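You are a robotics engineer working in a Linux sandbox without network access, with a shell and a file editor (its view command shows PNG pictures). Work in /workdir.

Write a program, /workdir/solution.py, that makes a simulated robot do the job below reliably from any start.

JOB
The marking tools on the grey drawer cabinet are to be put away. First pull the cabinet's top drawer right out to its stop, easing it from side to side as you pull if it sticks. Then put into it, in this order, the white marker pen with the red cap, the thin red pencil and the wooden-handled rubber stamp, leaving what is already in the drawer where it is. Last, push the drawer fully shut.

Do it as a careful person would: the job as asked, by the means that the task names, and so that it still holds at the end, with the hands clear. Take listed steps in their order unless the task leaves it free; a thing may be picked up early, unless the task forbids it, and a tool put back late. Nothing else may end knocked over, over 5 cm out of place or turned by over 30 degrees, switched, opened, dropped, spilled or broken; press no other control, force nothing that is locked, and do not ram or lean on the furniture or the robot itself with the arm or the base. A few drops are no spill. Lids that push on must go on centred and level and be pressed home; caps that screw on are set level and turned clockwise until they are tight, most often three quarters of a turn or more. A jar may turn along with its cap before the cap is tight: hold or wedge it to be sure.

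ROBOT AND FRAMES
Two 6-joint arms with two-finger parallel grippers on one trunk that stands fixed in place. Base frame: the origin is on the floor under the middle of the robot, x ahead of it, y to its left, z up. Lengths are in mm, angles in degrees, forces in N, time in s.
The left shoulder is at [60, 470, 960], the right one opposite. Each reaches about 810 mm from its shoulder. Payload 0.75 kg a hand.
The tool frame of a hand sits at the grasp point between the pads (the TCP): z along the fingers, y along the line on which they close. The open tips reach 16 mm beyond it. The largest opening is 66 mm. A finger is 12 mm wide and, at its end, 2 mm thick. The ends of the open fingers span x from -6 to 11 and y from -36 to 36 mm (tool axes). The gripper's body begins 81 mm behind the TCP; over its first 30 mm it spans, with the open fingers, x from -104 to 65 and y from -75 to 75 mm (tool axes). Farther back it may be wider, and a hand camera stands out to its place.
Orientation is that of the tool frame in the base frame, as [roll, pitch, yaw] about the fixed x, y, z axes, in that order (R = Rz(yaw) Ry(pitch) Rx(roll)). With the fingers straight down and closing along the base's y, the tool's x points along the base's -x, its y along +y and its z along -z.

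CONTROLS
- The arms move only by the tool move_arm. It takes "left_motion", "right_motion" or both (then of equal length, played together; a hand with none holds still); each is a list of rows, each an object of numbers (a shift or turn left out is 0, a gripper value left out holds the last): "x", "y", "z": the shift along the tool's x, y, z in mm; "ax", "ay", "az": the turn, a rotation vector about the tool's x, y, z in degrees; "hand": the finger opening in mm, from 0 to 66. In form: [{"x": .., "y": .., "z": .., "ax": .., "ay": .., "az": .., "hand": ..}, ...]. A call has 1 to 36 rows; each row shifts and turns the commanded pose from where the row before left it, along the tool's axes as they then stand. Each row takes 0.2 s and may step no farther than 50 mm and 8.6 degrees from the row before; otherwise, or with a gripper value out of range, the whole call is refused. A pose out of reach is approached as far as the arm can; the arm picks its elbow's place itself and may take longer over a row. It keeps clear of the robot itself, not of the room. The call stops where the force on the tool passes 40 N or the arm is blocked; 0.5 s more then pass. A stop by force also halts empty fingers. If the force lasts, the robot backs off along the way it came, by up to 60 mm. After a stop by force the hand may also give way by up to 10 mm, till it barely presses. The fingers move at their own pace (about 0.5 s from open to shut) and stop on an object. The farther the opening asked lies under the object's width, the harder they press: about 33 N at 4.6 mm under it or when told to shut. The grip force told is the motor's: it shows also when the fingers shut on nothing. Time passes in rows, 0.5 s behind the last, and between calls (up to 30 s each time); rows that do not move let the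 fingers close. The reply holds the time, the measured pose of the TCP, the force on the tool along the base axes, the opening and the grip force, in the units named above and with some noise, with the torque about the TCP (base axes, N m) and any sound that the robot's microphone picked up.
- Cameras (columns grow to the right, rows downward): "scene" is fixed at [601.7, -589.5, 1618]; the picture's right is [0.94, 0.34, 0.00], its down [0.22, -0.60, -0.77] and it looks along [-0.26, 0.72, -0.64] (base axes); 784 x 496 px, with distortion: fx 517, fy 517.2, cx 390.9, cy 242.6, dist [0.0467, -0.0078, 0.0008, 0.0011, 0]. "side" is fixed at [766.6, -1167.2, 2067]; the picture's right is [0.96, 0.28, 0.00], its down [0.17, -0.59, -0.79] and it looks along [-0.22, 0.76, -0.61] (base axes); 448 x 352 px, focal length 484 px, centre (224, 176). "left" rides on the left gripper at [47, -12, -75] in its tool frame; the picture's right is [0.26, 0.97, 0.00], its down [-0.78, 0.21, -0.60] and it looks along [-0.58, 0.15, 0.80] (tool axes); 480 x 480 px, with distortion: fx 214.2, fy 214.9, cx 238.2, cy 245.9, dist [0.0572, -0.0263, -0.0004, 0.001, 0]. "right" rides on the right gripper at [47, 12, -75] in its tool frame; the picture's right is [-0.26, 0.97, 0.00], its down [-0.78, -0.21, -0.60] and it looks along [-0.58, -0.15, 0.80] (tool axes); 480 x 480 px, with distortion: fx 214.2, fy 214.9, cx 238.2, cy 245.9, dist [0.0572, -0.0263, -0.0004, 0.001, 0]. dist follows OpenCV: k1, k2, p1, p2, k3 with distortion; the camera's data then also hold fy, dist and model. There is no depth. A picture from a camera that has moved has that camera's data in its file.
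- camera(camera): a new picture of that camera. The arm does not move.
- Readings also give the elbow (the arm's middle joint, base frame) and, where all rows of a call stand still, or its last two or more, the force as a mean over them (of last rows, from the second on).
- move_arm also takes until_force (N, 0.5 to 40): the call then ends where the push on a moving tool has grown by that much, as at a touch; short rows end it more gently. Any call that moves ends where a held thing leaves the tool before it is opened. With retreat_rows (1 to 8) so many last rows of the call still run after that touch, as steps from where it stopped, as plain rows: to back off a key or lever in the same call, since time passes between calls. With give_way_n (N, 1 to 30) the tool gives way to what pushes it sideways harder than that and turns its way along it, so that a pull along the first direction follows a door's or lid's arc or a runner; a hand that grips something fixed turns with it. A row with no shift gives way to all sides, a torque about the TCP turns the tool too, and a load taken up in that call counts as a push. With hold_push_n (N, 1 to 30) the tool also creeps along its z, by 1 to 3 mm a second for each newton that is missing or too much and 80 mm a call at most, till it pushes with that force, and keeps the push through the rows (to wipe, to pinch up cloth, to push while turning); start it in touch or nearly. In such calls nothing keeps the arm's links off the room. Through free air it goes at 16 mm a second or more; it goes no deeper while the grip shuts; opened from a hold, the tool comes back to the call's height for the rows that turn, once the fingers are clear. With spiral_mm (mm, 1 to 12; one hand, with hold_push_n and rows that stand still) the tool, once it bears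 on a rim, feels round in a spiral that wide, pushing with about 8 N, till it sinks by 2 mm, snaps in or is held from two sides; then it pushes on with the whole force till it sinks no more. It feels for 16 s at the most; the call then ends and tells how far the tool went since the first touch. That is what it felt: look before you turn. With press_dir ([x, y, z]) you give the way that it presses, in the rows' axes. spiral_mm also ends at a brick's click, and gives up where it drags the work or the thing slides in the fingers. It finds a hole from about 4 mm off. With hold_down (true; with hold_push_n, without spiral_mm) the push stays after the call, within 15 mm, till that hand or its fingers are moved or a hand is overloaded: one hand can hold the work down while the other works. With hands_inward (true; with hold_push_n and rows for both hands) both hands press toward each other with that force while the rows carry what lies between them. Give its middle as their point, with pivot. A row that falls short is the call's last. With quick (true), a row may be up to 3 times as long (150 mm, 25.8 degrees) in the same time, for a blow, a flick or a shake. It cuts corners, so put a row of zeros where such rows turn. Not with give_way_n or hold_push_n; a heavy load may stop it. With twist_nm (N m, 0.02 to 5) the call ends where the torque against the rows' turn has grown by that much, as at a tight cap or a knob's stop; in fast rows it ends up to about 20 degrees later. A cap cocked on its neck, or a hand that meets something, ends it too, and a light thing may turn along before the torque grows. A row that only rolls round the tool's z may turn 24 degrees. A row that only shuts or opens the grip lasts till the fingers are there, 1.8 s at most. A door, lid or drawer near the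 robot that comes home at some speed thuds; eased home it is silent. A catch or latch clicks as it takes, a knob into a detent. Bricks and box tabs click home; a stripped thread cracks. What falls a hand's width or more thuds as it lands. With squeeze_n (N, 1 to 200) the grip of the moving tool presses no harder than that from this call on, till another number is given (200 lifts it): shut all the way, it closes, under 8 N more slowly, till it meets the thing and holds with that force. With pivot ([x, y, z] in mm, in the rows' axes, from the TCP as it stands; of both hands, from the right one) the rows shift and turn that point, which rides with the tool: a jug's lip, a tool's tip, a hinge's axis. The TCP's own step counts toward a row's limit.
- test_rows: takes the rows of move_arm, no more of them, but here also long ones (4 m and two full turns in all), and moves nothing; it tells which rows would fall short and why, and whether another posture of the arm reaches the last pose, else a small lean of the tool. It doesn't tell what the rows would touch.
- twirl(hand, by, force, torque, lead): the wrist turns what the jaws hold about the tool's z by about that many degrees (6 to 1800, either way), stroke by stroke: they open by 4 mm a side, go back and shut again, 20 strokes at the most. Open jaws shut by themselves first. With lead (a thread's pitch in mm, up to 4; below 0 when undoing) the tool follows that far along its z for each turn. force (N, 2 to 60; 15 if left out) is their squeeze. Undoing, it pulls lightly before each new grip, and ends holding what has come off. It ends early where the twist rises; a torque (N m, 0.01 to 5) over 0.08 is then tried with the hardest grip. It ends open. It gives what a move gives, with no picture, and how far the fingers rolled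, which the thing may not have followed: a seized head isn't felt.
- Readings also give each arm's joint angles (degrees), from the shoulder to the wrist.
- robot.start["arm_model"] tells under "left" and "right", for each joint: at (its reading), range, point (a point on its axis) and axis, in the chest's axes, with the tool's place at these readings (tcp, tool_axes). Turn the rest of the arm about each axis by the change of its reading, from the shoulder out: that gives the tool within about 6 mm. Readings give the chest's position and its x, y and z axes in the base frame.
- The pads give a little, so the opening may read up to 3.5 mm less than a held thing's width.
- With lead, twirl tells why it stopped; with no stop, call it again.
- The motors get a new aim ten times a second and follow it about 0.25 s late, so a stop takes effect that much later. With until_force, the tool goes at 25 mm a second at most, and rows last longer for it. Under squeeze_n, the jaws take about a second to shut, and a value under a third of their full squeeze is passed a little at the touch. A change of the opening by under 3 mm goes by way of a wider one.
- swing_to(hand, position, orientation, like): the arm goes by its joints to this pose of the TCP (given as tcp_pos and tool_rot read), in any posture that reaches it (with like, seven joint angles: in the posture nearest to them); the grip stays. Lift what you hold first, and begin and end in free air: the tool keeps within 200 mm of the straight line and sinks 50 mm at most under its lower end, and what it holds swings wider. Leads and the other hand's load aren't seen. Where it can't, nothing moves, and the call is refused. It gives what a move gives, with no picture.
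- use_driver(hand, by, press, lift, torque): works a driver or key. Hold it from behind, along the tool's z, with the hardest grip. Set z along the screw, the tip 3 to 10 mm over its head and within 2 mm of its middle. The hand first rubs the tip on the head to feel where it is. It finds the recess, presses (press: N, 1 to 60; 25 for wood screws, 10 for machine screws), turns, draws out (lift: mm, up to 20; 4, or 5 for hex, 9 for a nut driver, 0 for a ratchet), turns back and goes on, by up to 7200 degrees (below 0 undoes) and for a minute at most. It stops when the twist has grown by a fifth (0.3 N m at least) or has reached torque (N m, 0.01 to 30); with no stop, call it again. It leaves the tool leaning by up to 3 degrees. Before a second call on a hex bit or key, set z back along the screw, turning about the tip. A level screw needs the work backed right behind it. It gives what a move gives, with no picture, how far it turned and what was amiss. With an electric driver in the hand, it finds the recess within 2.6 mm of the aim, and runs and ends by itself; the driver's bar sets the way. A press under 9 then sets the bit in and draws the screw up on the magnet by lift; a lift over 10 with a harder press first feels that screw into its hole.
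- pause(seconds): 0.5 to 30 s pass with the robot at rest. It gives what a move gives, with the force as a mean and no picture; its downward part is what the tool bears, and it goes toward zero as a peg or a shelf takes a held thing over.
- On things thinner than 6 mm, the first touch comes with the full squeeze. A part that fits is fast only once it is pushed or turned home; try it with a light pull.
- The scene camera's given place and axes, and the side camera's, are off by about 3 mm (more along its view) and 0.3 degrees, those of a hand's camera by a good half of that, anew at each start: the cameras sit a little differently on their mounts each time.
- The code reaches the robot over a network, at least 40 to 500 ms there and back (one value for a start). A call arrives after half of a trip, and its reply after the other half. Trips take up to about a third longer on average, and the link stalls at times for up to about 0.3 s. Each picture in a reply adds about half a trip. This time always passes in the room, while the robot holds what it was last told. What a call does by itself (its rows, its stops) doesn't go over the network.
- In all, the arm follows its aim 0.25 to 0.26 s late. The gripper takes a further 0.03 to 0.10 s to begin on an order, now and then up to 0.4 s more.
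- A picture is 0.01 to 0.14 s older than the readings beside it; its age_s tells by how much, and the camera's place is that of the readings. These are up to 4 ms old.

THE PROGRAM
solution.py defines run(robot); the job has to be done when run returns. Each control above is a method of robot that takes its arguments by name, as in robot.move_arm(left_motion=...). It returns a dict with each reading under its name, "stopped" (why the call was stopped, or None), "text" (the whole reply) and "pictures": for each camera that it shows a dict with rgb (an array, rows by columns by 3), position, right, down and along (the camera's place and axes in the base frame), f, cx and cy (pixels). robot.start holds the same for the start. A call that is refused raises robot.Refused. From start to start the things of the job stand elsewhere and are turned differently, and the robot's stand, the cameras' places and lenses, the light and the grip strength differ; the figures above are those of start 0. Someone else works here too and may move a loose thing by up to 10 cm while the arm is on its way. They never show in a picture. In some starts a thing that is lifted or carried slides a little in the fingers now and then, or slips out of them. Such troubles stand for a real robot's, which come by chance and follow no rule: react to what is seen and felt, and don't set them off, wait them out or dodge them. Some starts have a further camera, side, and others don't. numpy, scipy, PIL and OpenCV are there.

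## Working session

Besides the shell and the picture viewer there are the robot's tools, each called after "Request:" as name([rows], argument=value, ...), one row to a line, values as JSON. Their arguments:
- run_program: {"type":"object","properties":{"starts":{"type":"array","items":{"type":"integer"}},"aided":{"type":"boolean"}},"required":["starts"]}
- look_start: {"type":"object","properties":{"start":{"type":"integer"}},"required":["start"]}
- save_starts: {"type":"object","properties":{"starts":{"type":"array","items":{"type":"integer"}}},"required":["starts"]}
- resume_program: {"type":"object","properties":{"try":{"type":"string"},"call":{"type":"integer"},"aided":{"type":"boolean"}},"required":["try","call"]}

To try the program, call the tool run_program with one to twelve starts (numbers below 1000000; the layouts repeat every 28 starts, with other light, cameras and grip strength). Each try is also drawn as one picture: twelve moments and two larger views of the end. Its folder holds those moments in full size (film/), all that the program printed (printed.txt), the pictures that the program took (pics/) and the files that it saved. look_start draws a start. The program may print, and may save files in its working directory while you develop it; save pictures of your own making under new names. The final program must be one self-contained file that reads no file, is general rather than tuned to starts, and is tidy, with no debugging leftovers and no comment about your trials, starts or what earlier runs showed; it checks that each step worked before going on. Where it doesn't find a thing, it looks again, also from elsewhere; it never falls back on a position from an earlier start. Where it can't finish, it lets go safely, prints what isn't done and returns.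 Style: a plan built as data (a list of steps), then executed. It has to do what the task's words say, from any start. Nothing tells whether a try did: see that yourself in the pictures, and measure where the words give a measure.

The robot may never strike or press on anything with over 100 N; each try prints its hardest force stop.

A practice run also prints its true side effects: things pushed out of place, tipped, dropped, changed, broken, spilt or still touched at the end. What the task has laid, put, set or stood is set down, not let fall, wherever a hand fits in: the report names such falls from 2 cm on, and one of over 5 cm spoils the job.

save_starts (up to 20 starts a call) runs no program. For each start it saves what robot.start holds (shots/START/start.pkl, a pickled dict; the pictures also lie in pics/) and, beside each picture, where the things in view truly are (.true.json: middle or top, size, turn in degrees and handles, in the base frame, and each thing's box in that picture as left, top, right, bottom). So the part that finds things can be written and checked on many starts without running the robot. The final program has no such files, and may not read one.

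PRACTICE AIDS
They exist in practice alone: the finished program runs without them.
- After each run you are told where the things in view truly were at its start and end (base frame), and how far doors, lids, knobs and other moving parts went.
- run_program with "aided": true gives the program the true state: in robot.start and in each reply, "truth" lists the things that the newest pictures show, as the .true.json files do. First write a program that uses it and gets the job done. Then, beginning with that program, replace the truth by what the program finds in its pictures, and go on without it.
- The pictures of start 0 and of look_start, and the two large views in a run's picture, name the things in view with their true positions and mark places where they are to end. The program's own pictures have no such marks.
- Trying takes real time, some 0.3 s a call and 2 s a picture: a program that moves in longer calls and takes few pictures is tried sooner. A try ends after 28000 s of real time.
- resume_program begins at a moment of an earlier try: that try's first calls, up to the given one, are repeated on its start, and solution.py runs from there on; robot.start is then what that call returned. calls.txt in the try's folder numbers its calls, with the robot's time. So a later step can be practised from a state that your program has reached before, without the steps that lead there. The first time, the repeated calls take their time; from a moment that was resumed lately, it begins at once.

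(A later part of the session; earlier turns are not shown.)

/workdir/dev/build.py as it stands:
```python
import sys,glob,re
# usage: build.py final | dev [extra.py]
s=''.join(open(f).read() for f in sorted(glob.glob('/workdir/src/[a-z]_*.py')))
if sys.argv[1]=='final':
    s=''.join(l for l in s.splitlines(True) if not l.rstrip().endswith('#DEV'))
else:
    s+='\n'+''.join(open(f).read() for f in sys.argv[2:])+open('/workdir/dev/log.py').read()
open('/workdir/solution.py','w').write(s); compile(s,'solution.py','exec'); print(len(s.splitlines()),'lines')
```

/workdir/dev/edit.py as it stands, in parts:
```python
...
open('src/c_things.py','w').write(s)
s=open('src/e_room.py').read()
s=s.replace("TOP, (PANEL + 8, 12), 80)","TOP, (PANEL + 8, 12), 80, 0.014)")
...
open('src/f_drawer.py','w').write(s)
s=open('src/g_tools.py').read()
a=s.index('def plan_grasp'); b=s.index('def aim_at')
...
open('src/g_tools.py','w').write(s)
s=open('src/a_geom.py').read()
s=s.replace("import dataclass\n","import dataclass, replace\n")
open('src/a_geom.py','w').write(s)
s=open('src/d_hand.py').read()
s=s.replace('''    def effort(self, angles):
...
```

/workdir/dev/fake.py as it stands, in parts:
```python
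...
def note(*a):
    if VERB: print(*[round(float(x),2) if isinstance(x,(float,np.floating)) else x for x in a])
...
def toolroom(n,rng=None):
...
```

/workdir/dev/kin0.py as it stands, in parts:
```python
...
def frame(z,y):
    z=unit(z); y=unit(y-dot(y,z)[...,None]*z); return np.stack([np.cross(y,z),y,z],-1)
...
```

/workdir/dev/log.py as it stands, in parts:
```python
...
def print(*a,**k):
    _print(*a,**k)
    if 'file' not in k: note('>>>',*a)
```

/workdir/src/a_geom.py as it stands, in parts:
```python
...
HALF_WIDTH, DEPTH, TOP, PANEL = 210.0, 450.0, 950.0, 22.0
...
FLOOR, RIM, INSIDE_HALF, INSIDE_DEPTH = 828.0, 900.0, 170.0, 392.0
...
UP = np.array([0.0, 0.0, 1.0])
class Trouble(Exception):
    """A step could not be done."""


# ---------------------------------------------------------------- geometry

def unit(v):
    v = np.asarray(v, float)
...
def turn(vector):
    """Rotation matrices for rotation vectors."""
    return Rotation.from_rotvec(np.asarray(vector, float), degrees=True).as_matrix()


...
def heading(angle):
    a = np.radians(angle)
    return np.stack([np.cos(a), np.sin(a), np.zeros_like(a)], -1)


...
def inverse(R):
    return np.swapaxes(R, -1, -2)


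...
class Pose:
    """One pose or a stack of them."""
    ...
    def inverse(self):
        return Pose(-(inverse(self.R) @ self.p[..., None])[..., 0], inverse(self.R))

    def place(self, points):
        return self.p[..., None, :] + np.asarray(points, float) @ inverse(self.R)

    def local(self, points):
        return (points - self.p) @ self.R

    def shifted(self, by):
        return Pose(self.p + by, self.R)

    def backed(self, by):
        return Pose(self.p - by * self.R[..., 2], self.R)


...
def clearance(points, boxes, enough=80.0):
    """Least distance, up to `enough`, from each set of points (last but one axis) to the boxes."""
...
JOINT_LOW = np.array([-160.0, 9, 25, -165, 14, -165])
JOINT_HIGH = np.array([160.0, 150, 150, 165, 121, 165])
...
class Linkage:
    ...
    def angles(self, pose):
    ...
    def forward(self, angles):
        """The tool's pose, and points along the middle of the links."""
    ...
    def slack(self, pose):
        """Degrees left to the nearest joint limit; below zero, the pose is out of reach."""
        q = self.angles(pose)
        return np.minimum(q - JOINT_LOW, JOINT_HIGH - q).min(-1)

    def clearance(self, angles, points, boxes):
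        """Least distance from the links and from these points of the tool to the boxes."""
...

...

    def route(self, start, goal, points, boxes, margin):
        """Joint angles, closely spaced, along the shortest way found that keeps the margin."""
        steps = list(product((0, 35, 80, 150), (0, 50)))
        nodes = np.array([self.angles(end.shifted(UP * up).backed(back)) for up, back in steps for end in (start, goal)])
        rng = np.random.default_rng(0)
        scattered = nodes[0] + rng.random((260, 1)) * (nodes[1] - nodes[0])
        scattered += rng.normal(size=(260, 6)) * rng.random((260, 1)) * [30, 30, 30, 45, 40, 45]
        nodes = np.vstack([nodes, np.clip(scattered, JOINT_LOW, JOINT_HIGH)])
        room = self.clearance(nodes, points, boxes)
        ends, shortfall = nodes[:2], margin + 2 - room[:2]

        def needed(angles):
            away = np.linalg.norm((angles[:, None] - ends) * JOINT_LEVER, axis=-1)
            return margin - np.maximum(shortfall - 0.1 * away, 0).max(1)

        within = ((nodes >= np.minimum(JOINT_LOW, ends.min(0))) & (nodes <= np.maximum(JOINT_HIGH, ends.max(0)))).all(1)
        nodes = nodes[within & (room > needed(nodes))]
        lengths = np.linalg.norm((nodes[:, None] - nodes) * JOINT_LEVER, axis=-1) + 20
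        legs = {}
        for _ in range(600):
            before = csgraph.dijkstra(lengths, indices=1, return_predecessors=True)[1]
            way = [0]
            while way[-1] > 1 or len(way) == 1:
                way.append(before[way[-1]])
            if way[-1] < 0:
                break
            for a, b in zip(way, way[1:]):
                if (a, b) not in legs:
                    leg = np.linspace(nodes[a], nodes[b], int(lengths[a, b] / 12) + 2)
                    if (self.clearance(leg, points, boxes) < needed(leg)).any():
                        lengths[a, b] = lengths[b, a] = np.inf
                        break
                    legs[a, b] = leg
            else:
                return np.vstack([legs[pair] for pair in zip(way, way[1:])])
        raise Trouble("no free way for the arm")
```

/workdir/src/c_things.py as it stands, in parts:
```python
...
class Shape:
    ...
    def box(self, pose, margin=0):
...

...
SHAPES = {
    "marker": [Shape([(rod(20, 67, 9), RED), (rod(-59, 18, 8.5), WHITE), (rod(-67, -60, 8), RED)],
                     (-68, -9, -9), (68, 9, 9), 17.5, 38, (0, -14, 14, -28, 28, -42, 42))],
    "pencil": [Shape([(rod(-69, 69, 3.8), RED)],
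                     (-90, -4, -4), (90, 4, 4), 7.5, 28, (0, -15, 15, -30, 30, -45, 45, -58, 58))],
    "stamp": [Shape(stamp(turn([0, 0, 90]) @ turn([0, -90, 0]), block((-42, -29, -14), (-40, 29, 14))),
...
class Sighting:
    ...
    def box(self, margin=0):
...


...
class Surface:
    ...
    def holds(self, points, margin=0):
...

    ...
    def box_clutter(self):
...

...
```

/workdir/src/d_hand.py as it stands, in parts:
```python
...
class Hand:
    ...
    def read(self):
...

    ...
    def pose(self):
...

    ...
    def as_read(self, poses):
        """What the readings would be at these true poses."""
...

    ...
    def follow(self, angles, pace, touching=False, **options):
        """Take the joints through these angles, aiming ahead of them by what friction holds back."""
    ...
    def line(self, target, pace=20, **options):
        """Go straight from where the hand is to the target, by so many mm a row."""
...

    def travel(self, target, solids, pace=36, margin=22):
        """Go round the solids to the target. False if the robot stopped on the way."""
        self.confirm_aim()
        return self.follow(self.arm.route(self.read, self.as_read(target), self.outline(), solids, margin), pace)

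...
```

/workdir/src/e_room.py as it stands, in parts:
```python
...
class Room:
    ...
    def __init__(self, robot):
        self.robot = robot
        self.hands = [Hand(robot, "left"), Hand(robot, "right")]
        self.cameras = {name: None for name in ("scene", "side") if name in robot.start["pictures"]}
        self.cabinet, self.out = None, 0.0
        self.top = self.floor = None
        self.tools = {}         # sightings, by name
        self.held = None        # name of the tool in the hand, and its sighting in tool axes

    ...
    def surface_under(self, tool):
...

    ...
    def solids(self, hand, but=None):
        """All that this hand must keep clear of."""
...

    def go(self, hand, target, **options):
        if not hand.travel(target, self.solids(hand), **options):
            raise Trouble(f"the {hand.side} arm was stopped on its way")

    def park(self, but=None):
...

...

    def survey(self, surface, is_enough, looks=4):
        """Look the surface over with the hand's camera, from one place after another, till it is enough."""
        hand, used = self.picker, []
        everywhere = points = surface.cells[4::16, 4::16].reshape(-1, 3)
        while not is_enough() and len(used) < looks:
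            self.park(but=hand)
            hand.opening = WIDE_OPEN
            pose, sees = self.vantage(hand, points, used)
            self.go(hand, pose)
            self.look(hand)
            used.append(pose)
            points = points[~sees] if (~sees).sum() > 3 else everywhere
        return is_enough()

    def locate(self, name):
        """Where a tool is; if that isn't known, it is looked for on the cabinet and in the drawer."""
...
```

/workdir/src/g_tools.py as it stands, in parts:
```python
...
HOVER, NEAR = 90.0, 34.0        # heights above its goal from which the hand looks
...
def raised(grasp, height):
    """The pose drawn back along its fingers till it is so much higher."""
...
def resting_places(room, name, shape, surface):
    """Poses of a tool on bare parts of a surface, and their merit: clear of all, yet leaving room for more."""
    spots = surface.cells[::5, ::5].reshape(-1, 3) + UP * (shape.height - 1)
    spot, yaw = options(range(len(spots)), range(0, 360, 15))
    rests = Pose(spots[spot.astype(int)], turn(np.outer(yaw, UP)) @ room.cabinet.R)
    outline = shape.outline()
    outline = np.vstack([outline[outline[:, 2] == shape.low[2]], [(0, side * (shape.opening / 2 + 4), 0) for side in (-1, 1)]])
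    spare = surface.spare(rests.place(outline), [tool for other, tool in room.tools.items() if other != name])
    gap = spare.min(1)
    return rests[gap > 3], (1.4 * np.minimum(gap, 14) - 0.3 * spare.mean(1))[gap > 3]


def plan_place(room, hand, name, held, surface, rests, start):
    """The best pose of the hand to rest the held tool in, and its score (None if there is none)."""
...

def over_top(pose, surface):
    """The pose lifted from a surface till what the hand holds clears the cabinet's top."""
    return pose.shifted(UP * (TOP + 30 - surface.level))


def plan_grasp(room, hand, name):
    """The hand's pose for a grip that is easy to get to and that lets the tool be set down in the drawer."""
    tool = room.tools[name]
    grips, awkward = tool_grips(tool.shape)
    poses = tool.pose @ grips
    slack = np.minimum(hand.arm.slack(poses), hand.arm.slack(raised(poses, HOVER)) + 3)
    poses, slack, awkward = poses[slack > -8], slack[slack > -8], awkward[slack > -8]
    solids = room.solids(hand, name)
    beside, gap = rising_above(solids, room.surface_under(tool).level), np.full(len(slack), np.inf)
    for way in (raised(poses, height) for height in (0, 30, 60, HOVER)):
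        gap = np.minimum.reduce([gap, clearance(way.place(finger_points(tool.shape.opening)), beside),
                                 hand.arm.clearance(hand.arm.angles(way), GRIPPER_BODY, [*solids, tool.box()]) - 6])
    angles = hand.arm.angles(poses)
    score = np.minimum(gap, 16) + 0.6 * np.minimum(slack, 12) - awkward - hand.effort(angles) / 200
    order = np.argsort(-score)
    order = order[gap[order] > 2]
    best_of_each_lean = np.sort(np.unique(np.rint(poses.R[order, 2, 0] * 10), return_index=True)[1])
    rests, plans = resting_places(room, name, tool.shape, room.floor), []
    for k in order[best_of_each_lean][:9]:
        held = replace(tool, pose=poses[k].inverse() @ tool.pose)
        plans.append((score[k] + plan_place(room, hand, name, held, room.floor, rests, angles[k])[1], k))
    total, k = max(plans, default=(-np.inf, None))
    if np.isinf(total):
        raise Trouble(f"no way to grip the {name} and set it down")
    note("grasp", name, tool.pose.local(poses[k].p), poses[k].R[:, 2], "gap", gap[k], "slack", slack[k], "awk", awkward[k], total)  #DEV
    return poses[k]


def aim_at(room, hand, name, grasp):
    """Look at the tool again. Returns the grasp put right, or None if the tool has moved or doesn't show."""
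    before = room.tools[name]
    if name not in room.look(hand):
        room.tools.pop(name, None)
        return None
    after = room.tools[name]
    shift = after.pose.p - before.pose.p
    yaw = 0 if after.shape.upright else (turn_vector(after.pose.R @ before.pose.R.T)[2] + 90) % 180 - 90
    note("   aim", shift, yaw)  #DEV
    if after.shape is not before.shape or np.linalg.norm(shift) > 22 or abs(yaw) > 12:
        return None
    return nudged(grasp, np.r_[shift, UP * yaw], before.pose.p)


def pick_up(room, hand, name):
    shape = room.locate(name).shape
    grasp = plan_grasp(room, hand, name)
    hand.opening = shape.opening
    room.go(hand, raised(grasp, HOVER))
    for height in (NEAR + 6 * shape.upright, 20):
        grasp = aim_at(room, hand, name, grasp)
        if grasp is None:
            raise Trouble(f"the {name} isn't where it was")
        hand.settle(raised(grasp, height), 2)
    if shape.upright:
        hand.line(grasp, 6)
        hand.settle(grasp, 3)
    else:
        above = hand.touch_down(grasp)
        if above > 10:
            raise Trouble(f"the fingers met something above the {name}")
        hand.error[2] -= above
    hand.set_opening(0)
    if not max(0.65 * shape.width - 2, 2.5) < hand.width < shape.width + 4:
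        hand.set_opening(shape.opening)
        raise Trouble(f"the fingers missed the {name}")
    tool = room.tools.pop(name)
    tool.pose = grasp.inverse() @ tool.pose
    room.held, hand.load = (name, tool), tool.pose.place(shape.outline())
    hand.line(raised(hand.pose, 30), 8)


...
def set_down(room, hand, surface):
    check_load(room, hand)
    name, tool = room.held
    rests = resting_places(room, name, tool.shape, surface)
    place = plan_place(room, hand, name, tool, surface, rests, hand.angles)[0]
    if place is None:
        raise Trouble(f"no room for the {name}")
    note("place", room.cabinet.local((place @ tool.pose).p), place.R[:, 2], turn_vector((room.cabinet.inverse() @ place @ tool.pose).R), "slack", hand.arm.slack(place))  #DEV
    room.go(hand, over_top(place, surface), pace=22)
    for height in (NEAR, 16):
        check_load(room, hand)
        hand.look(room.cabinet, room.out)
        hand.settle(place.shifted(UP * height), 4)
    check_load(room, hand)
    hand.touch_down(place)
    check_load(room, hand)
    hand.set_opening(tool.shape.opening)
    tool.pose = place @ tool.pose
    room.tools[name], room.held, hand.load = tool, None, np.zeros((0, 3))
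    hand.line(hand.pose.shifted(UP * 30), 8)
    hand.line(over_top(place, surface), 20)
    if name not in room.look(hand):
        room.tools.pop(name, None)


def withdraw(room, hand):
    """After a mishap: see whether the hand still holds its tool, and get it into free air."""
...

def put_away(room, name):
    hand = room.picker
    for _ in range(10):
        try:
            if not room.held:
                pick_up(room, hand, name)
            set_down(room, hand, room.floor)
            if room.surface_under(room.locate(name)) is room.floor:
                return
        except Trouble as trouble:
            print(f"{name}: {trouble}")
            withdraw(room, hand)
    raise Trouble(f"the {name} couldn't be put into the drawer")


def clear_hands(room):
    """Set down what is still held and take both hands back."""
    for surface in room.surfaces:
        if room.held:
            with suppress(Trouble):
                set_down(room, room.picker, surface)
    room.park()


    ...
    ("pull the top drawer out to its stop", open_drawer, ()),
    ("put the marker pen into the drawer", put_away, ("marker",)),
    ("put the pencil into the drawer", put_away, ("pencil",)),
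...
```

```bash
cd /workdir; cat dev/t16.py; python - <<'EOF'
def sub(f,a,b):
    s=open(f).read(); assert s.count(a)==1,(f,a,s.count(a)); open(f,'w').write(s.replace(a,b))
def between(f,a,b,new):
    s=open(f).read(); i=s.index(a); j=s.index(b,i); open(f,'w').write(s[:i]+new+s[j:])
sub('src/e_room.py','''        self.held = None        # name''','''        self.berths = {}        # places in the drawer that are kept free for tools still to come
        self.held = None        # name''')
sub('src/g_tools.py','''    outline = np.vstack([outline[outline[:, 2] == shape.low[2]], [(0, side * (shape.opening / 2 + 4), 0) for side in (-1, 1)]])
    spare = surface.spare(rests.place(outline), [tool for other, tool in room.tools.items() if other != name])
''','''    outline = outline[outline[:, 2] == shape.low[2]]
    if not shape.upright:
        outline = np.vstack([outline, np.outer([-1, 1], [0, shape.opening / 2 + 4, 0])])
    others = [tool for other, tool in [*room.tools.items(), *room.berths.items()] if other != name]
    spare = surface.spare(rests.place(outline), others)
''')
sub('src/g_tools.py','''    """The hand's pose for a grip that is easy to get to and that lets the tool be set down in the drawer."""''','''    """The hand's pose for a grip that is easy to get to and that lets the tool be set down in the drawer,
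    and the tool as it would rest there."""''')
between('src/g_tools.py','''        plans.append((score[k] + plan_place''','''def aim_at''','''        place, merit = plan_place(room, hand, name, held, room.floor, rests, angles[k])
        if place:
            plans.append((score[k] + merit, k, replace(tool, pose=place @ held.pose)))
    if not plans:
        raise NoRoom(f"no way to grip the {name} and set it down")
    total, k, berth = max(plans)
    note("grasp", name, tool.pose.local(poses[k].p), poses[k].R[:, 2], "gap", gap[k], "slack", slack[k], "awk", awkward[k], total)  #DEV
    return poses[k], berth


def keep_places(room, *names):
    """Keep places free for tools that go in later, as far as they can be found."""
    for name in names:
        if name in room.tools:
            with suppress(NoRoom):
                room.berths[name] = plan_grasp(room, room.picker, name)[1]


''')
sub('src/g_tools.py','grasp = plan_grasp(room, hand, name)\n','grasp = plan_grasp(room, hand, name)[0]\n')
sub('src/g_tools.py','raise Trouble(f"no room for the {name}")','raise NoRoom(f"no room for the {name}")')
sub('src/a_geom.py','''    """A step could not be done."""
''','''    """A step could not be done."""


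class NoRoom(Trouble):
    """No way was found to grip a tool or to set it down."""
''')
EOF
cat > dev/t23.py <<'EOF'
# offline: whole placing sequence, optional random moves.  t23.py seed n...
exec(open('/workdir/dev/fake.py').read())
VERB=False; seed=int(sys.argv[1]); rng=np.random.default_rng(seed); ims=[]
M=[]
for run in ('014_start9','014_start37','014_start6','014_start3','014_start4','014_start5','013_start2','013_start25','013_start17'):
    raw=[e for e in pickle.load(open(f'/workdir/runs/{run}/log.pkl','rb')) if len(e.get('clutter',[]))==2]; M.append(raw[3]['clutter'][1].astype(float))
for n in map(int,sys.argv[2:]):
    room=toolroom(n); f=room.floor; f.clutter=M[rng.integers(len(M))].copy(); f.box_clutter(); h=room.picker; t0=time.time()
    for x in room.hands: x.readings=dict(x.readings); x.readings[x.side+'_tcp_pos']=x.rest.p; x.readings[x.side+'_tool_rot']=Rotation.from_matrix(x.rest.R).as_euler('xyz',True)
    keep_places(room,'stamp','pencil'); s=f'{n} berths {len(room.berths)}'
    for name in SHAPES:
        room.berths.pop(name,None)
        if seed:
            for _ in range(50):
                t=room.tools[name]; P=Pose(t.pose.p+heading(rng.uniform(0,360))*rng.uniform(40,100),turn(UP*rng.uniform(-30,30))@t.pose.R); o=P.place(t.shape.outline())
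                if room.top.holds(o).all() and clearance(o,[x.box() for k,x in room.tools.items() if k!=name]+room.top.boxes)>12 and np.linalg.norm(P.p-h.arm.shoulder)<600: t.pose=P; break
        while True:
            try:
                g,b=plan_grasp(room,h,name); pl=b.pose@(g.inverse()@room.tools[name].pose).inverse(); room.tools[name]=b
                s+=f' | {name} sl {h.arm.slack(g):.0f} {h.arm.slack(pl):.0f} gap {f.spare(b.pose.place(b.shape.outline()),[x for k,x in room.tools.items() if k!=name]).min():.0f} lean {np.degrees(np.arccos(-g.R[2,2])):.0f}'; break
            except NoRoom:
                s+=' NOROOM'
                if not room.berths: s+=' FAIL'; break
                room.berths.popitem()
    print(s,f'{time.time()-t0:.0f}s',flush=True)
EOF
(python dev/t23.py 0 $(seq 0 13) 9 9 9 > dev/o1.txt & python dev/t23.py 0 $(seq 14 27) 6 11 > dev/o2.txt; wait); cat dev/o1.txt dev/o2.txt
```

```text
exec(open('/workdir/dev/fake.py').read())
_note=note; O=[]
def note(*a):
    if a[0] in('grasp','place'): O.append(' '.join(str(round(float(x))) if isinstance(x,(float,np.floating)) else str(x) for x in a[1:]))
ims=[]
for n in map(int,sys.argv[2:]):
    room=toolroom(n); h=room.picker; t=time.time(); f=room.floor
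    for name in SHAPES:
        O.clear()
        try:
            g=plan_grasp(room,h,name); tool=room.tools[name]; h.opening=tool.shape.opening
            room.go(h,raised(g,HOVER)); h.line(g); room.tools.pop(name); tool.pose=g.inverse()@tool.pose; room.held=(name,tool); h.load=tool.pose.place(tool.shape.outline())
            h.line(raised(g,30)); P=plan_place(room,h,name,tool,f,resting_places(room,name,tool.shape,f),h.angles)[0]; k=len(room.robot.trace); room.go(h,over_top(P,f),pace=22)
            tr=np.array(room.robot.trace[k:]); h.line(P)
            tool.pose=P@tool.pose; room.tools[name]=tool; room.held=None; h.load=np.zeros((0,3)); 
            way=h.arm.clearance(h.angles,GRIPPER_BODY,room.solids(h,name))
            h.line(over_top(P,f))
            print(n,' | '.join(O),'| askew',round(np.degrees(np.arcsin(abs(P.R[2,1])))),'slack',round(h.arm.slack(P)),'way',round(float(way)),'rows',len(tr),'high',round(tr[:,2].max()-g.p[2]))
        except Trouble as e: print(n,name,'TROUBLE',e,O)
    print('  t',round(time.time()-t))
    im=np.zeros((*f.clutter.shape,3),np.uint8)+60; im[f.clutter>0]=(150,60,60); im[f.clutter==0]=(60,60,150)
    for tl in room.tools.values():
        if tl.pose.p[2]<TOP: cv2.fillConvexPoly(im,cv2.convexHull(((f.frame.local(tl.pose.place(tl.shape.outline()))[:,:2]-f.corner)/2).astype(np.int32)),(255,255,255))
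    im=np.pad(im[::-1],((2,2),(2,2),(0,0))); cv2.putText(im,str(n),(4,165),0,.5,(0,255,0)); ims.append(im)
grid(ims,7,sys.argv[1])
0 berths 2 | marker sl 37 21 gap 16 lean 40 | pencil sl 49 28 gap 22 lean 10 | stamp sl 42 14 gap 15 lean 0 4s
1 berths 2 | marker sl 47 20 gap 18 lean 40 | pencil sl 31 29 gap 15 lean 20 | stamp sl 42 32 gap 15 lean nan 5s
2 berths 2 | marker sl 39 27 gap 21 lean 20 | pencil sl 48 32 gap 12 lean 10 | stamp sl 38 33 gap 15 lean 30 6s
3 berths 2 | marker sl 36 27 gap 18 lean 30 | pencil sl 37 31 gap 14 lean 0 | stamp sl 42 25 gap 14 lean 10 4s
4 berths 2 | marker sl 52 30 gap 22 lean 10 | pencil sl 50 36 gap 16 lean 0 | stamp sl 42 38 gap 17 lean 0 4s
5 berths 2 | marker sl 19 26 gap 21 lean 25 | pencil sl 40 28 gap 15 lean 0 | stamp sl 49 36 gap 14 lean 20 4s
6 berths 2 | marker sl 51 24 gap 30 lean 30 | pencil sl 35 26 gap 10 lean 30 | stamp sl 52 30 gap 16 lean 30 4s
7 berths 2 | marker sl 34 21 gap 16 lean 40 | pencil sl 29 27 gap 14 lean 20 | stamp sl 41 26 gap 15 lean 10 5s
8 berths 2 | marker sl 46 28 gap 23 lean 20 | pencil sl 51 29 gap 17 lean 10 | stamp sl 37 41 gap 14 lean 10 6s
9 berths 2 NOROOM | marker sl 38 19 gap 18 lean 40 | pencil sl 37 24 gap 8 lean 10 | stamp sl 45 20 gap 14 lean 40 7s
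10 berths 2 | marker sl 25 17 gap 17 lean 30 | pencil sl 48 32 gap 16 lean 10 | stamp sl 47 38 gap 14 lean 10 5s
11 berths 2 | marker sl 38 23 gap 17 lean 40 | pencil sl 36 28 gap 14 lean 30 | stamp sl 45 32 gap 15 lean 40 5s
12 berths 2 | marker sl 30 30 gap 15 lean 0 | pencil sl 34 32 gap 10 lean 0 | stamp sl 36 37 gap 17 lean 10 5s
13 berths 2 | marker sl 39 30 gap 30 lean 10 | pencil sl 36 32 gap 14 lean 0 | stamp sl 42 39 gap 14 lean 0 6s
9 berths 2 NOROOM | marker sl 33 22 gap 41 lean 30 NOROOM | pencil sl 31 21 gap 12 lean 20 NOROOM FAIL 8s
9 berths 2 | marker sl 38 20 gap 13 lean 40 | pencil sl 37 24 gap 8 lean 10 | stamp sl 45 20 gap 17 lean 40 5s
9 berths 2 | marker sl 38 20 gap 13 lean 40 | pencil sl 37 24 gap 6 lean 10 | stamp sl 45 20 gap 16 lean 40 4s
14 berths 2 | marker sl 30 27 gap 21 lean 30 | pencil sl 49 32 gap 8 lean 0 | stamp sl 50 35 gap 13 lean 20 5s
15 berths 2 | marker sl 39 27 gap 24 lean 10 | pencil sl 46 28 gap 16 lean nan | stamp sl 51 35 gap 16 lean 20 4s
16 berths 2 | marker sl 36 21 gap 16 lean 40 | pencil sl 35 30 gap 16 lean 0 | stamp sl 45 37 gap 17 lean 20 4s
17 berths 2 | marker sl 32 42 gap 14 lean 13 | pencil sl 33 36 gap 14 lean 10 | stamp sl 38 16 gap 14 lean 10 5s
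18 berths 2 | marker sl 30 26 gap 15 lean 30 | pencil sl 49 36 gap 8 lean 0 | stamp sl 39 32 gap 15 lean 0 4s
19 berths 2 | marker sl 40 28 gap 25 lean 0 | pencil sl 45 35 gap 14 lean 0 | stamp sl 41 39 gap 15 lean 0 4s
20 berths 2 | marker sl 51 30 gap 18 lean 10 | pencil sl 50 28 gap 16 lean 0 | stamp sl 41 40 gap 15 lean 0 5s
21 berths 2 | marker sl 51 21 gap 16 lean 40 | pencil sl 12 29 gap 14 lean 10 | stamp sl 42 39 gap 17 lean 0 4s
22 berths 2 | marker sl 37 27 gap 21 lean 20 | pencil sl 42 30 gap 12 lean nan | stamp sl 48 26 gap 12 lean 10 5s
23 berths 2 | marker sl 25 28 gap 18 lean 21 | pencil sl 42 16 gap 13 lean 30 | stamp sl 40 31 gap 16 lean 0 6s
24 berths 2 | marker sl 37 20 gap 16 lean 40 | pencil sl 50 28 gap 20 lean 0 | stamp sl 37 38 gap 17 lean 10 6s
25 berths 2 | marker sl 25 27 gap 18 lean 20 | pencil sl 43 28 gap 12 lean 10 | stamp sl 41 40 gap 15 lean 0 6s
26 berths 2 | marker sl 30 21 gap 15 lean 41 | pencil sl 47 29 gap 14 lean 10 | stamp sl 37 30 gap 15 lean 0 6s
27 berths 2 | marker sl 32 21 gap 26 lean 40 | pencil sl 49 30 gap 15 lean 20 | stamp sl 39 15 gap 15 lean 0 6s
6 berths 2 | marker sl 51 24 gap 30 lean 30 | pencil sl 35 25 gap 4 lean 30 | stamp sl 52 30 gap 16 lean 30 6s
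11 berths 2 | marker sl 35 21 gap 6 lean 30 | pencil sl 39 25 gap 20 lean 20 | stamp sl 45 32 gap 14 lean 40 7s/workdir/dev/t23.py:20: RuntimeWarning: invalid value encountered in arccos
  s+=f' | {name} sl {h.arm.slack(g):.0f} {h.arm.slack(pl):.0f} gap {f.spare(b.pose.place(b.shape.outline()),[x for k,x in room.tools.items() if k!=name]).min():.0f} lean {np.degrees(np.arccos(-g.R[2,2])):.0f}'; break
/workdir/dev/t23.py:20: RuntimeWarning: invalid value encountered in arccos
  s+=f' | {name} sl {h.arm.slack(g):.0f} {h.arm.slack(pl):.0f} gap {f.spare(b.pose.place(b.shape.outline()),[x for k,x in room.tools.items() if k!=name]).min():.0f} lean {np.degrees(np.arccos(-g.R[2,2])):.0f}'; break
```

```bash
cd /workdir; python - <<'EOF'
def sub(f,a,b,n=1):
    s=open(f).read(); assert s.count(a)==n,(f,a,s.count(a)); open(f,'w').write(s.replace(a,b))
def between(f,a,b,new):
    s=open(f).read(); i=s.index(a); j=s.index(b,i); open(f,'w').write(s[:i]+new+s[j:])
between('src/g_tools.py','def over_top(','def plan_grasp','''def lifted(pose, surface):
    """The pose above a surface where what the hand holds clears the cabinet's top or, far out, the drawer's rim."""
    level = np.interp(surface.frame.local(pose.p)[..., 1], (-190, -110), (RIM + 10, TOP + 30))
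    return pose.shifted(np.multiply.outer(level - surface.level, UP))


''')
sub('src/g_tools.py','over_top(','lifted(',3)
between('src/g_tools.py','''    best_of_each_lean =''','''        held = replace(tool''','''    best_of_each_lean = order[np.sort(np.unique(np.rint(poses.R[order, 2, 0] * 10), return_index=True)[1])][:9]
    rests, plans = resting_places(room, name, tool.shape, room.floor), []
    for k in (*best_of_each_lean, *order[::len(order) // 70 + 1]):
        if plans and k not in best_of_each_lean:
            break
''')
sub('src/g_tools.py','total, k, berth = max(plans)','total, k, berth = max(plans, key=lambda plan: plan[0])')
sub('src/g_tools.py','hand.arm.slack(poses), hand.arm.slack(lifted(poses, surface))','hand.slack(poses), hand.slack(lifted(poses, surface))')
sub('src/g_tools.py','hand.arm.slack(poses), hand.arm.slack(raised(poses, HOVER)) + 3','hand.slack(poses), hand.slack(raised(poses, HOVER)) + 3')
EOF
sed -i 's/np.arccos(-g.R\[2,2\])/np.arccos(min(1,-g.R[2,2]))/' dev/t23.py
(python dev/t23.py 0 9 9 9 9 9 9 9 9 9 > dev/o1.txt & python dev/t23.py 1 9 9 9 9 9 9 6 11 6 11 25 17 17 > dev/o2.txt; wait); cat dev/o1.txt dev/o2.txt
```

```text
9 berths 2 | marker sl 36 16 gap 3 lean 21 | pencil sl 26 22 gap 11 lean 30 | stamp sl 45 17 gap 11 lean 40 5s
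9 berths 2 | marker sl 38 20 gap 13 lean 40 | pencil sl 37 24 gap 9 lean 10 | stamp sl 45 24 gap 14 lean 40 5s
9 berths 2 | marker sl 38 21 gap 18 lean 40 | pencil sl 37 24 gap 8 lean 10 | stamp sl 45 20 gap 17 lean 40 4s
9 berths 2 | marker sl 38 21 gap 12 lean 40 | pencil sl 37 24 gap 6 lean 10 | stamp sl 45 20 gap 17 lean 40 4s
9 berths 2 | marker sl 38 21 gap 12 lean 40 | pencil sl 37 24 gap 6 lean 10 | stamp sl 45 20 gap 17 lean 40 5s
9 berths 2 | marker sl 36 16 gap 8 lean 21 | pencil sl 26 23 gap 11 lean 30 | stamp sl 45 21 gap 9 lean 40 4s
9 berths 2 | marker sl 36 16 gap 8 lean 21 | pencil sl 26 23 gap 11 lean 30 | stamp sl 45 21 gap 9 lean 40 4s
9 berths 2 | marker sl 36 16 gap 8 lean 21 | pencil sl 26 23 gap 11 lean 30 | stamp sl 45 21 gap 9 lean 40 4s
9 berths 2 | marker sl 38 20 gap 13 lean 40 | pencil sl 26 21 gap 13 lean 30 | stamp sl 40 29 gap 16 lean 30 4s
9 berths 2 | marker sl 41 18 gap 26 lean 40 | pencil sl 53 24 gap 8 lean 10 | stamp sl 51 27 gap 18 lean 40 5s
9 berths 2 | marker sl 27 19 gap 26 lean 41 | pencil sl 47 24 gap 8 lean 10 | stamp sl 52 20 gap 17 lean 40 4s
9 berths 2 | marker sl 50 18 gap 38 lean 30 | pencil sl 51 24 gap 8 lean 10 | stamp sl 48 27 gap 18 lean 40 5s
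9 berths 2 | marker sl 31 18 gap 26 lean 40 | pencil sl 52 24 gap 8 lean 10 | stamp sl 38 20 gap 17 lean 40 5s
9 berths 2 NOROOM | marker sl 19 24 gap 40 lean 34 NOROOM | pencil sl 49 22 gap 18 lean 30 | stamp sl 40 15 gap 6 lean 50 9s
9 berths 2 | marker sl 28 18 gap 20 lean 40 | pencil sl 43 24 gap 6 lean 10 | stamp sl 40 20 gap 17 lean 40 5s
6 berths 2 | marker sl 42 28 gap 12 lean 20 | pencil sl 45 25 gap 17 lean 20 | stamp sl 51 30 gap 17 lean 20 5s
11 berths 2 | marker sl 20 25 gap 22 lean 20 | pencil sl 40 25 gap 9 lean 20 | stamp sl 50 38 gap 14 lean 20 5s
6 berths 2 | marker sl 45 27 gap 32 lean 20 | pencil sl 32 25 gap 12 lean 20 | stamp sl 48 33 gap 17 lean 20 5s
11 berths 2 | marker sl 18 21 gap 24 lean 41 | pencil sl 35 22 gap 12 lean 20 | stamp sl 44 29 gap 13 lean 20 5s
25 berths 2 | marker sl 28 28 gap 18 lean 25 | pencil sl 48 30 gap 15 lean 0 | stamp sl 48 33 gap 17 lean 10 6s
17 berths 2 | marker sl 51 28 gap 16 lean 30 | pencil sl 36 34 gap 16 lean 0 | stamp sl 37 32 gap 16 lean 10 8s
17 berths 2 | marker sl 34 28 gap 16 lean 30 | pencil sl 31 36 gap 13 lean 16 | stamp sl 45 36 gap 14 lean 10 6s
```

```bash
cd /workdir; python - <<'EOF'
def sub(f,a,b,n=1):
    s=open(f).read(); assert s.count(a)==n,(f,a,s.count(a)); open(f,'w').write(s.replace(a,b))
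def between(f,a,b,new):
    s=open(f).read(); i=s.index(a); j=s.index(b,i); open(f,'w').write(s[:i]+new+s[j:])
between('src/g_tools.py','def put_away(','def clear_hands','''def make_room(room, hand, name):
    """Give up a place that was kept free; failing that, start afresh with the tool and look at everything again."""
    if room.berths:
        room.berths.popitem()
        return
    if room.held:
        set_down(room, hand, room.top)
    room.tools.pop(name, None)
    for surface in room.surfaces:
        room.survey(surface, looks=2)


def put_away(room, name):
    hand, is_cramped = room.picker, False
    room.berths.pop(name, None)
    for _ in range(12):
        try:
            if is_cramped:
                make_room(room, hand, name)
            if not room.held:
                pick_up(room, hand, name)
            set_down(room, hand, room.floor)
            if room.surface_under(room.locate(name)) is room.floor:
                return
            is_cramped = False
        except Trouble as trouble:
            print(f"{name}: {trouble}")
            is_cramped = isinstance(trouble, NoRoom)
            if is_cramped and name in room.tools and room.surface_under(room.tools[name]) is room.floor:
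                print(f"{name}: it lies in the drawer already and is left there")
                return
            withdraw(room, hand)
    raise Trouble(f"the {name} couldn't be put into the drawer")


''')
sub('src/e_room.py','def survey(self, surface, is_enough, looks=4):','def survey(self, surface, is_enough=lambda: False, looks=4):')
sub('src/g_tools.py','''    ("put the marker pen into the drawer"''','''    ("share out the room in the drawer", keep_places, ("stamp", "pencil")),
    ("put the marker pen into the drawer"''')
EOF
cat > dev/t16.py <<'EOF'
exec(open('/workdir/dev/fake.py').read())
VERB=False; rng=np.random.default_rng(0); M=[]
for run in ('014_start9','014_start37','014_start6','014_start3','014_start4','014_start5','013_start2','013_start25','013_start17'):
    raw=[e for e in pickle.load(open(f'/workdir/runs/{run}/log.pkl','rb')) if len(e.get('clutter',[]))==2]; M.append(raw[3]['clutter'][1].astype(float))
for n in map(int,sys.argv[1:]):
    room=toolroom(n); h=room.picker; t=time.time(); f=room.floor; f.clutter=M[n%len(M)].copy(); f.box_clutter(); room.park(); keep_places(room,'stamp','pencil'); s=str(n)
    for name in SHAPES:
        room.berths.pop(name,None)
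        try:
            while True:
                try: g=plan_grasp(room,h,name)[0]; break
                except NoRoom: room.berths.popitem(); s+=' NOROOM'
            tool=room.tools[name]; h.opening=tool.shape.opening; k0=len(room.robot.trace)
            room.go(h,raised(g,HOVER)); k0=len(room.robot.trace)-k0; h.line(g); room.tools.pop(name); tool.pose=g.inverse()@tool.pose; room.held=(name,tool); h.load=tool.pose.place(tool.shape.outline())
            h.line(raised(g,30)); P=plan_place(room,h,name,tool,f,resting_places(room,name,tool.shape,f),h.angles)[0]; k=len(room.robot.trace); room.go(h,lifted(P,f),pace=22)
            tr=room.cabinet.local(np.array(room.robot.trace[k:])); h.line(P)
            tool.pose=P@tool.pose; room.tools[name]=tool; room.held=None; h.load=np.zeros((0,3)); h.line(lifted(P,f))
            edge=np.where(tr[:,1]>0,210,170)-np.abs(tr[:,0])
            s+=f' | {name} rows {k0} {len(tr)} high {tr[:,2].max()-g.p[2]:.0f} edge {edge.min():.0f}'
        except Trouble as e: s+=f' | {name} TROUBLE {e}'
    print(s,flush=True)
EOF
(python dev/t16.py $(seq 0 13) > dev/o1.txt & python dev/t16.py $(seq 14 27) > dev/o2.txt; wait); cat dev/o1.txt dev/o2.txt
```

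```text
0 | marker rows 9 9 high 39 edge 135 | pencil rows 10 37 high 205 edge 86 | stamp rows 9 26 high 60 edge 53
1 | marker rows 26 21 high 31 edge 85 | pencil rows 14 24 high 54 edge 83 | stamp rows 19 13 high 50 edge 37
2 | marker rows 19 13 high 31 edge 159 | pencil rows 9 14 high 56 edge 85 | stamp rows 7 8 high 42 edge 12
3 | marker rows 9 9 high 47 edge 128 | pencil rows 25 23 high 46 edge 80 | stamp rows 14 25 high 59 edge 54
4 | marker rows 8 16 high 35 edge 136 | pencil rows 15 29 high 90 edge 135 | stamp rows 24 8 high 39 edge 57
5 | marker rows 17 11 high 30 edge 95 | pencil rows 12 20 high 179 edge 96 | stamp rows 22 24 high 29 edge 76
6 | marker rows 12 17 high 79 edge 134 | pencil rows 19 19 high 71 edge 113 | stamp rows 13 14 high 30 edge 45
7 | marker rows 11 17 high 71 edge 83 | pencil rows 14 31 high 110 edge 69 | stamp rows 7 16 high 28 edge 126
8 | marker rows 9 21 high 38 edge 147 | pencil rows 22 25 high 80 edge 77 | stamp rows 7 24 high 32 edge 22
9 | marker rows 15 13 high 80 edge 54 | pencil rows 15 27 high 126 edge 59 | stamp rows 14 17 high 46 edge 4
10 | marker rows 11 12 high 54 edge 102 | pencil rows 16 31 high 171 edge 120 | stamp rows 9 12 high 30 edge 46
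11 | marker rows 11 10 high 38 edge 151 | pencil rows 13 17 high 64 edge 121 | stamp rows 12 11 high 29 edge 49
12 | marker rows 13 9 high 30 edge 136 | pencil rows 15 24 high 149 edge 81 | stamp rows 8 15 high 36 edge 56
13 | marker rows 10 20 high 31 edge 136 | pencil rows 12 20 high 52 edge 86 | stamp rows 6 11 high 32 edge 3
14 | marker rows 10 17 high 146 edge 104 | pencil rows 24 31 high 128 edge 106 | stamp rows 6 28 high 44 edge 60
15 | marker rows 9 8 high 30 edge 144 | pencil rows 13 23 high 54 edge 86 | stamp rows 6 24 high 30 edge 56
16 | marker rows 11 12 high 29 edge 138 | pencil rows 13 22 high 80 edge 86 | stamp rows 9 19 high 34 edge 46
17 | marker rows 13 11 high 30 edge 137 | pencil rows 13 32 high 113 edge 73 | stamp rows 12 14 high 30 edge 66
18 | marker rows 14 9 high 30 edge 91 | pencil rows 15 9 high 37 edge 85 | stamp rows 8 14 high 30 edge 56
19 | marker rows 8 15 high 31 edge 126 | pencil rows 12 21 high 64 edge 66 | stamp rows 5 9 high 30 edge 36
20 | marker rows 9 7 high 32 edge 86 | pencil rows 19 31 high 113 edge 115 | stamp rows 15 21 high 48 edge 66
21 | marker rows 9 17 high 32 edge 159 | pencil rows 15 29 high 110 edge 92 | stamp rows 12 16 high 48 edge 36
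22 | marker rows 10 8 high 30 edge 137 | pencil rows 9 21 high 130 edge 121 | stamp rows 19 14 high 29 edge 56
23 | marker rows 16 18 high 68 edge 107 | pencil rows 16 23 high 37 edge 86 | stamp rows 9 9 high 34 edge 76
24 | marker rows 13 18 high 65 edge 139 | pencil rows 13 22 high 44 edge 86 | stamp rows 6 10 high 29 edge 78
25 | marker rows 16 13 high 28 edge 121 | pencil rows 15 23 high 44 edge 86 | stamp rows 6 13 high 28 edge 20
26 | marker rows 11 11 high 30 edge 120 | pencil rows 12 19 high 142 edge 107 | stamp rows 12 4 high 32 edge 66
27 | marker rows 10 9 high 33 edge 141 | pencil rows 11 23 high 31 edge 133 | stamp rows 7 20 high 30 edge 54
```

```bash
cd /workdir; python - <<'EOF'
def sub(f,a,b,n=1):
    s=open(f).read(); assert s.count(a)==n,(f,a,s.count(a)); open(f,'w').write(s.replace(a,b))
def between(f,a,b,new):
    s=open(f).read(); i=s.index(a); j=s.index(b,i); open(f,'w').write(s[:i]+new+s[j:])
between('src/a_geom.py','    def route(','        room = self.clearance(nodes','''    def waypoints(self, start, goal):
        """Joint angles at the start, at the goal, and scattered round the way between them."""
        steps = product((0, 35, 80, 150), (0, 50))
        nodes = np.array([self.angles(end.shifted(UP * up).backed(back)) for up, back in steps for end in (start, goal)])
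        rng = np.random.default_rng(0)
        near, far = (nodes[0] + rng.random((n, 1)) * (nodes[1] - nodes[0]) for n in (160, 200))
        near[:, 5] = nodes[0, 5] + rng.random(len(near)) * (nodes[1, 5] - nodes[0, 5])
        near = self.forward(near)[0].shifted(rng.uniform((-80, -80, 0), (80, 80, 100), (len(near), 3)))
        far += rng.normal(size=far.shape) * rng.random((len(far), 1)) * [30, 30, 30, 45, 40, 45]
        return np.vstack([nodes, self.angles(near), np.clip(far, JOINT_LOW, JOINT_HIGH)])

    def route(self, start, goal, points, boxes, margin, toll=None):
        """Joint angles, closely spaced, along the shortest way found that keeps the margin.
        A toll, as a function of the grasp point's place, makes some ways count as longer."""
        nodes = self.waypoints(start, goal)
''')
sub('src/a_geom.py','''        legs = {}
''','''        legs, costs = {}, lengths.copy()
        if toll:
            tolls = toll(self.forward((nodes[:, None] + nodes) / 2)[0].p)
            costs *= 1 + (4 * tolls + np.add.outer(*[np.diag(tolls)] * 2)) / 6
''')
sub('src/a_geom.py','csgraph.dijkstra(lengths,','csgraph.dijkstra(costs,')
sub('src/a_geom.py','lengths[a, b] = lengths[b, a] = np.inf','costs[a, b] = costs[b, a] = np.inf')
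sub('src/d_hand.py','def travel(self, target, solids, pace=36, margin=22):','def travel(self, target, solids, pace=36, toll=None):')
sub('src/d_hand.py','self.outline(), solids, margin), pace)','self.outline(), solids, 22, toll), pace)')
sub('src/e_room.py','''    def go(self, hand, target, **options):
        if not hand.travel(target, self.solids(hand), **options):
''','''    def hazard(self, places):
        """How bad it would be to lose a tool there: high up, or near the edge of the cabinet or its drawer."""
        x, y, z = np.moveaxis(self.cabinet.local(places), -1, 0)
        inside = np.minimum(np.where(y > 0, HALF_WIDTH, INSIDE_HALF) - np.abs(x), y + self.out)
        return np.maximum(z - self.held[1].shape.height - TOP - 40, 0) / 40 + np.maximum(70 - inside, 0) / 20

    def go(self, hand, target):
        manner = dict(pace=22, toll=self.hazard) if len(hand.load) else {}
        if not hand.travel(target, self.solids(hand), **manner):
''')
sub('src/g_tools.py',', pace=22)',')')
EOF
sed -i 's/,pace=22//' dev/t16.py; time (python dev/t16.py $(seq 0 13) > dev/o1.txt & python dev/t16.py $(seq 14 27) > dev/o2.txt; wait); cat dev/o1.txt dev/o2.txt
```

```text
0 | marker rows 9 9 high 34 edge 146 | pencil rows 10 27 high 103 edge 86 | stamp rows 9 26 high 43 edge 52
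1 | marker rows 26 21 high 29 edge 82 | pencil rows 14 24 high 37 edge 83 | stamp rows 19 13 high 43 edge 35
2 | marker rows 19 13 high 30 edge 160 | pencil rows 9 15 high 39 edge 86 | stamp rows 7 11 high 42 edge 39
3 | marker rows 9 9 high 32 edge 129 | pencil rows 25 24 high 31 edge 80 | stamp rows 14 25 high 42 edge 53
4 | marker rows 8 16 high 35 edge 136 | pencil rows 15 27 high 37 edge 149 | stamp rows 24 8 high 39 edge 57
5 | marker rows 17 11 high 30 edge 95 | pencil TROUBLE no free way for the arm | stamp rows 8 16 high 33 edge 106
6 | marker rows 12 19 high 43 edge 131 | pencil rows 19 19 high 33 edge 113 | stamp rows 13 14 high 29 edge 56
7 | marker rows 11 27 high 47 edge 81 | pencil rows 12 40 high 72 edge 47 | stamp rows 6 16 high 27 edge 126
8 | marker rows 9 21 high 37 edge 147 | pencil rows 22 25 high 53 edge 77 | stamp rows 7 24 high 47 edge 46
9 | marker rows 15 14 high 54 edge 54 | pencil rows 14 21 high 59 edge 66 | stamp rows 14 17 high 42 edge 47
10 | marker rows 11 13 high 28 edge 96 | pencil rows 16 29 high 37 edge 96 | stamp rows 9 12 high 30 edge 46
11 | marker rows 11 10 high 32 edge 148 | pencil rows 13 17 high 29 edge 103 | stamp rows 12 13 high 31 edge 56
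12 | marker rows 13 9 high 30 edge 136 | pencil rows 15 24 high 56 edge 85 | stamp rows 8 15 high 37 edge 56
13 | marker rows 10 20 high 31 edge 136 | pencil rows 12 20 high 34 edge 86 | stamp rows 6 22 high 45 edge 40
14 | marker rows 10 12 high 36 edge 104 | pencil TROUBLE no free way for the arm | stamp rows 9 16 high 39 edge 56
15 | marker rows 9 8 high 30 edge 144 | pencil rows 13 24 high 55 edge 86 | stamp rows 6 24 high 32 edge 56
16 | marker rows 11 12 high 29 edge 138 | pencil rows 13 21 high 36 edge 86 | stamp rows 9 20 high 30 edge 46
17 | marker rows 13 11 high 30 edge 137 | pencil rows 13 38 high 48 edge 124 | stamp rows 12 14 high 30 edge 66
18 | marker rows 14 9 high 30 edge 91 | pencil rows 15 9 high 31 edge 85 | stamp rows 8 14 high 30 edge 56
19 | marker rows 8 15 high 31 edge 126 | pencil rows 12 21 high 34 edge 66 | stamp rows 5 12 high 29 edge 36
20 | marker rows 9 7 high 32 edge 86 | pencil rows 19 29 high 73 edge 149 | stamp rows 15 21 high 40 edge 66
21 | marker rows 9 17 high 32 edge 159 | pencil rows 15 34 high 108 edge 92 | stamp rows 12 16 high 44 edge 36
22 | marker rows 10 8 high 30 edge 137 | pencil rows 9 20 high 40 edge 121 | stamp rows 19 15 high 29 edge 56
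23 | marker rows 16 18 high 29 edge 108 | pencil rows 16 23 high 30 edge 86 | stamp rows 9 9 high 34 edge 76
24 | marker rows 13 29 high 52 edge 139 | pencil rows 13 24 high 33 edge 86 | stamp rows 6 10 high 29 edge 78
25 | marker rows 16 13 high 29 edge 128 | pencil rows 15 23 high 33 edge 86 | stamp rows 6 15 high 36 edge 48
26 | marker rows 11 11 high 28 edge 126 | pencil rows 12 19 high 71 edge 110 | stamp rows 12 4 high 32 edge 66
27 | marker rows 10 9 high 33 edge 141 | pencil rows 11 23 high 31 edge 133 | stamp rows 7 20 high 28 edge 56
real	2m39.075s
user	4m47.953s
sys	0m16.242s
```

```bash
cd /workdir; python - <<'EOF'
def sub(f,a,b,n=1):
    s=open(f).read(); assert s.count(a)==n,(f,a,s.count(a)); open(f,'w').write(s.replace(a,b))
sub('src/d_hand.py','''        return self.follow(self.arm.route(self.read, self.as_read(target), self.outline(), solids, 22, toll), pace)
''','''        for manner in ((22, toll), (22, None), (12, None)):
            angles = self.arm.route(self.read, self.as_read(target), self.outline(), solids, *manner)
            if angles is not None:
                return self.follow(angles, pace)
        raise Trouble(f"no free way for the {self.side} arm")
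''')
sub('src/a_geom.py','''        raise Trouble("no free way for the arm")
''','''        return None
''')
sub('src/a_geom.py','margin, toll=None):','margin, toll):')
sub('src/a_geom.py','along the shortest way found that keeps the margin.','along the shortest way found that keeps the margin, or None.')
EOF
python dev/t16.py 5 14; python dev/build.py dev
```

```text
5 | marker rows 17 11 high 30 edge 95 | pencil rows 12 17 high 123 edge 96 | stamp rows 22 24 high 33 edge 76
14 | marker rows 10 12 high 36 edge 104 | pencil rows 29 26 high 174 edge 83 | stamp rows 6 28 high 49 edge 74
1770 lines
```

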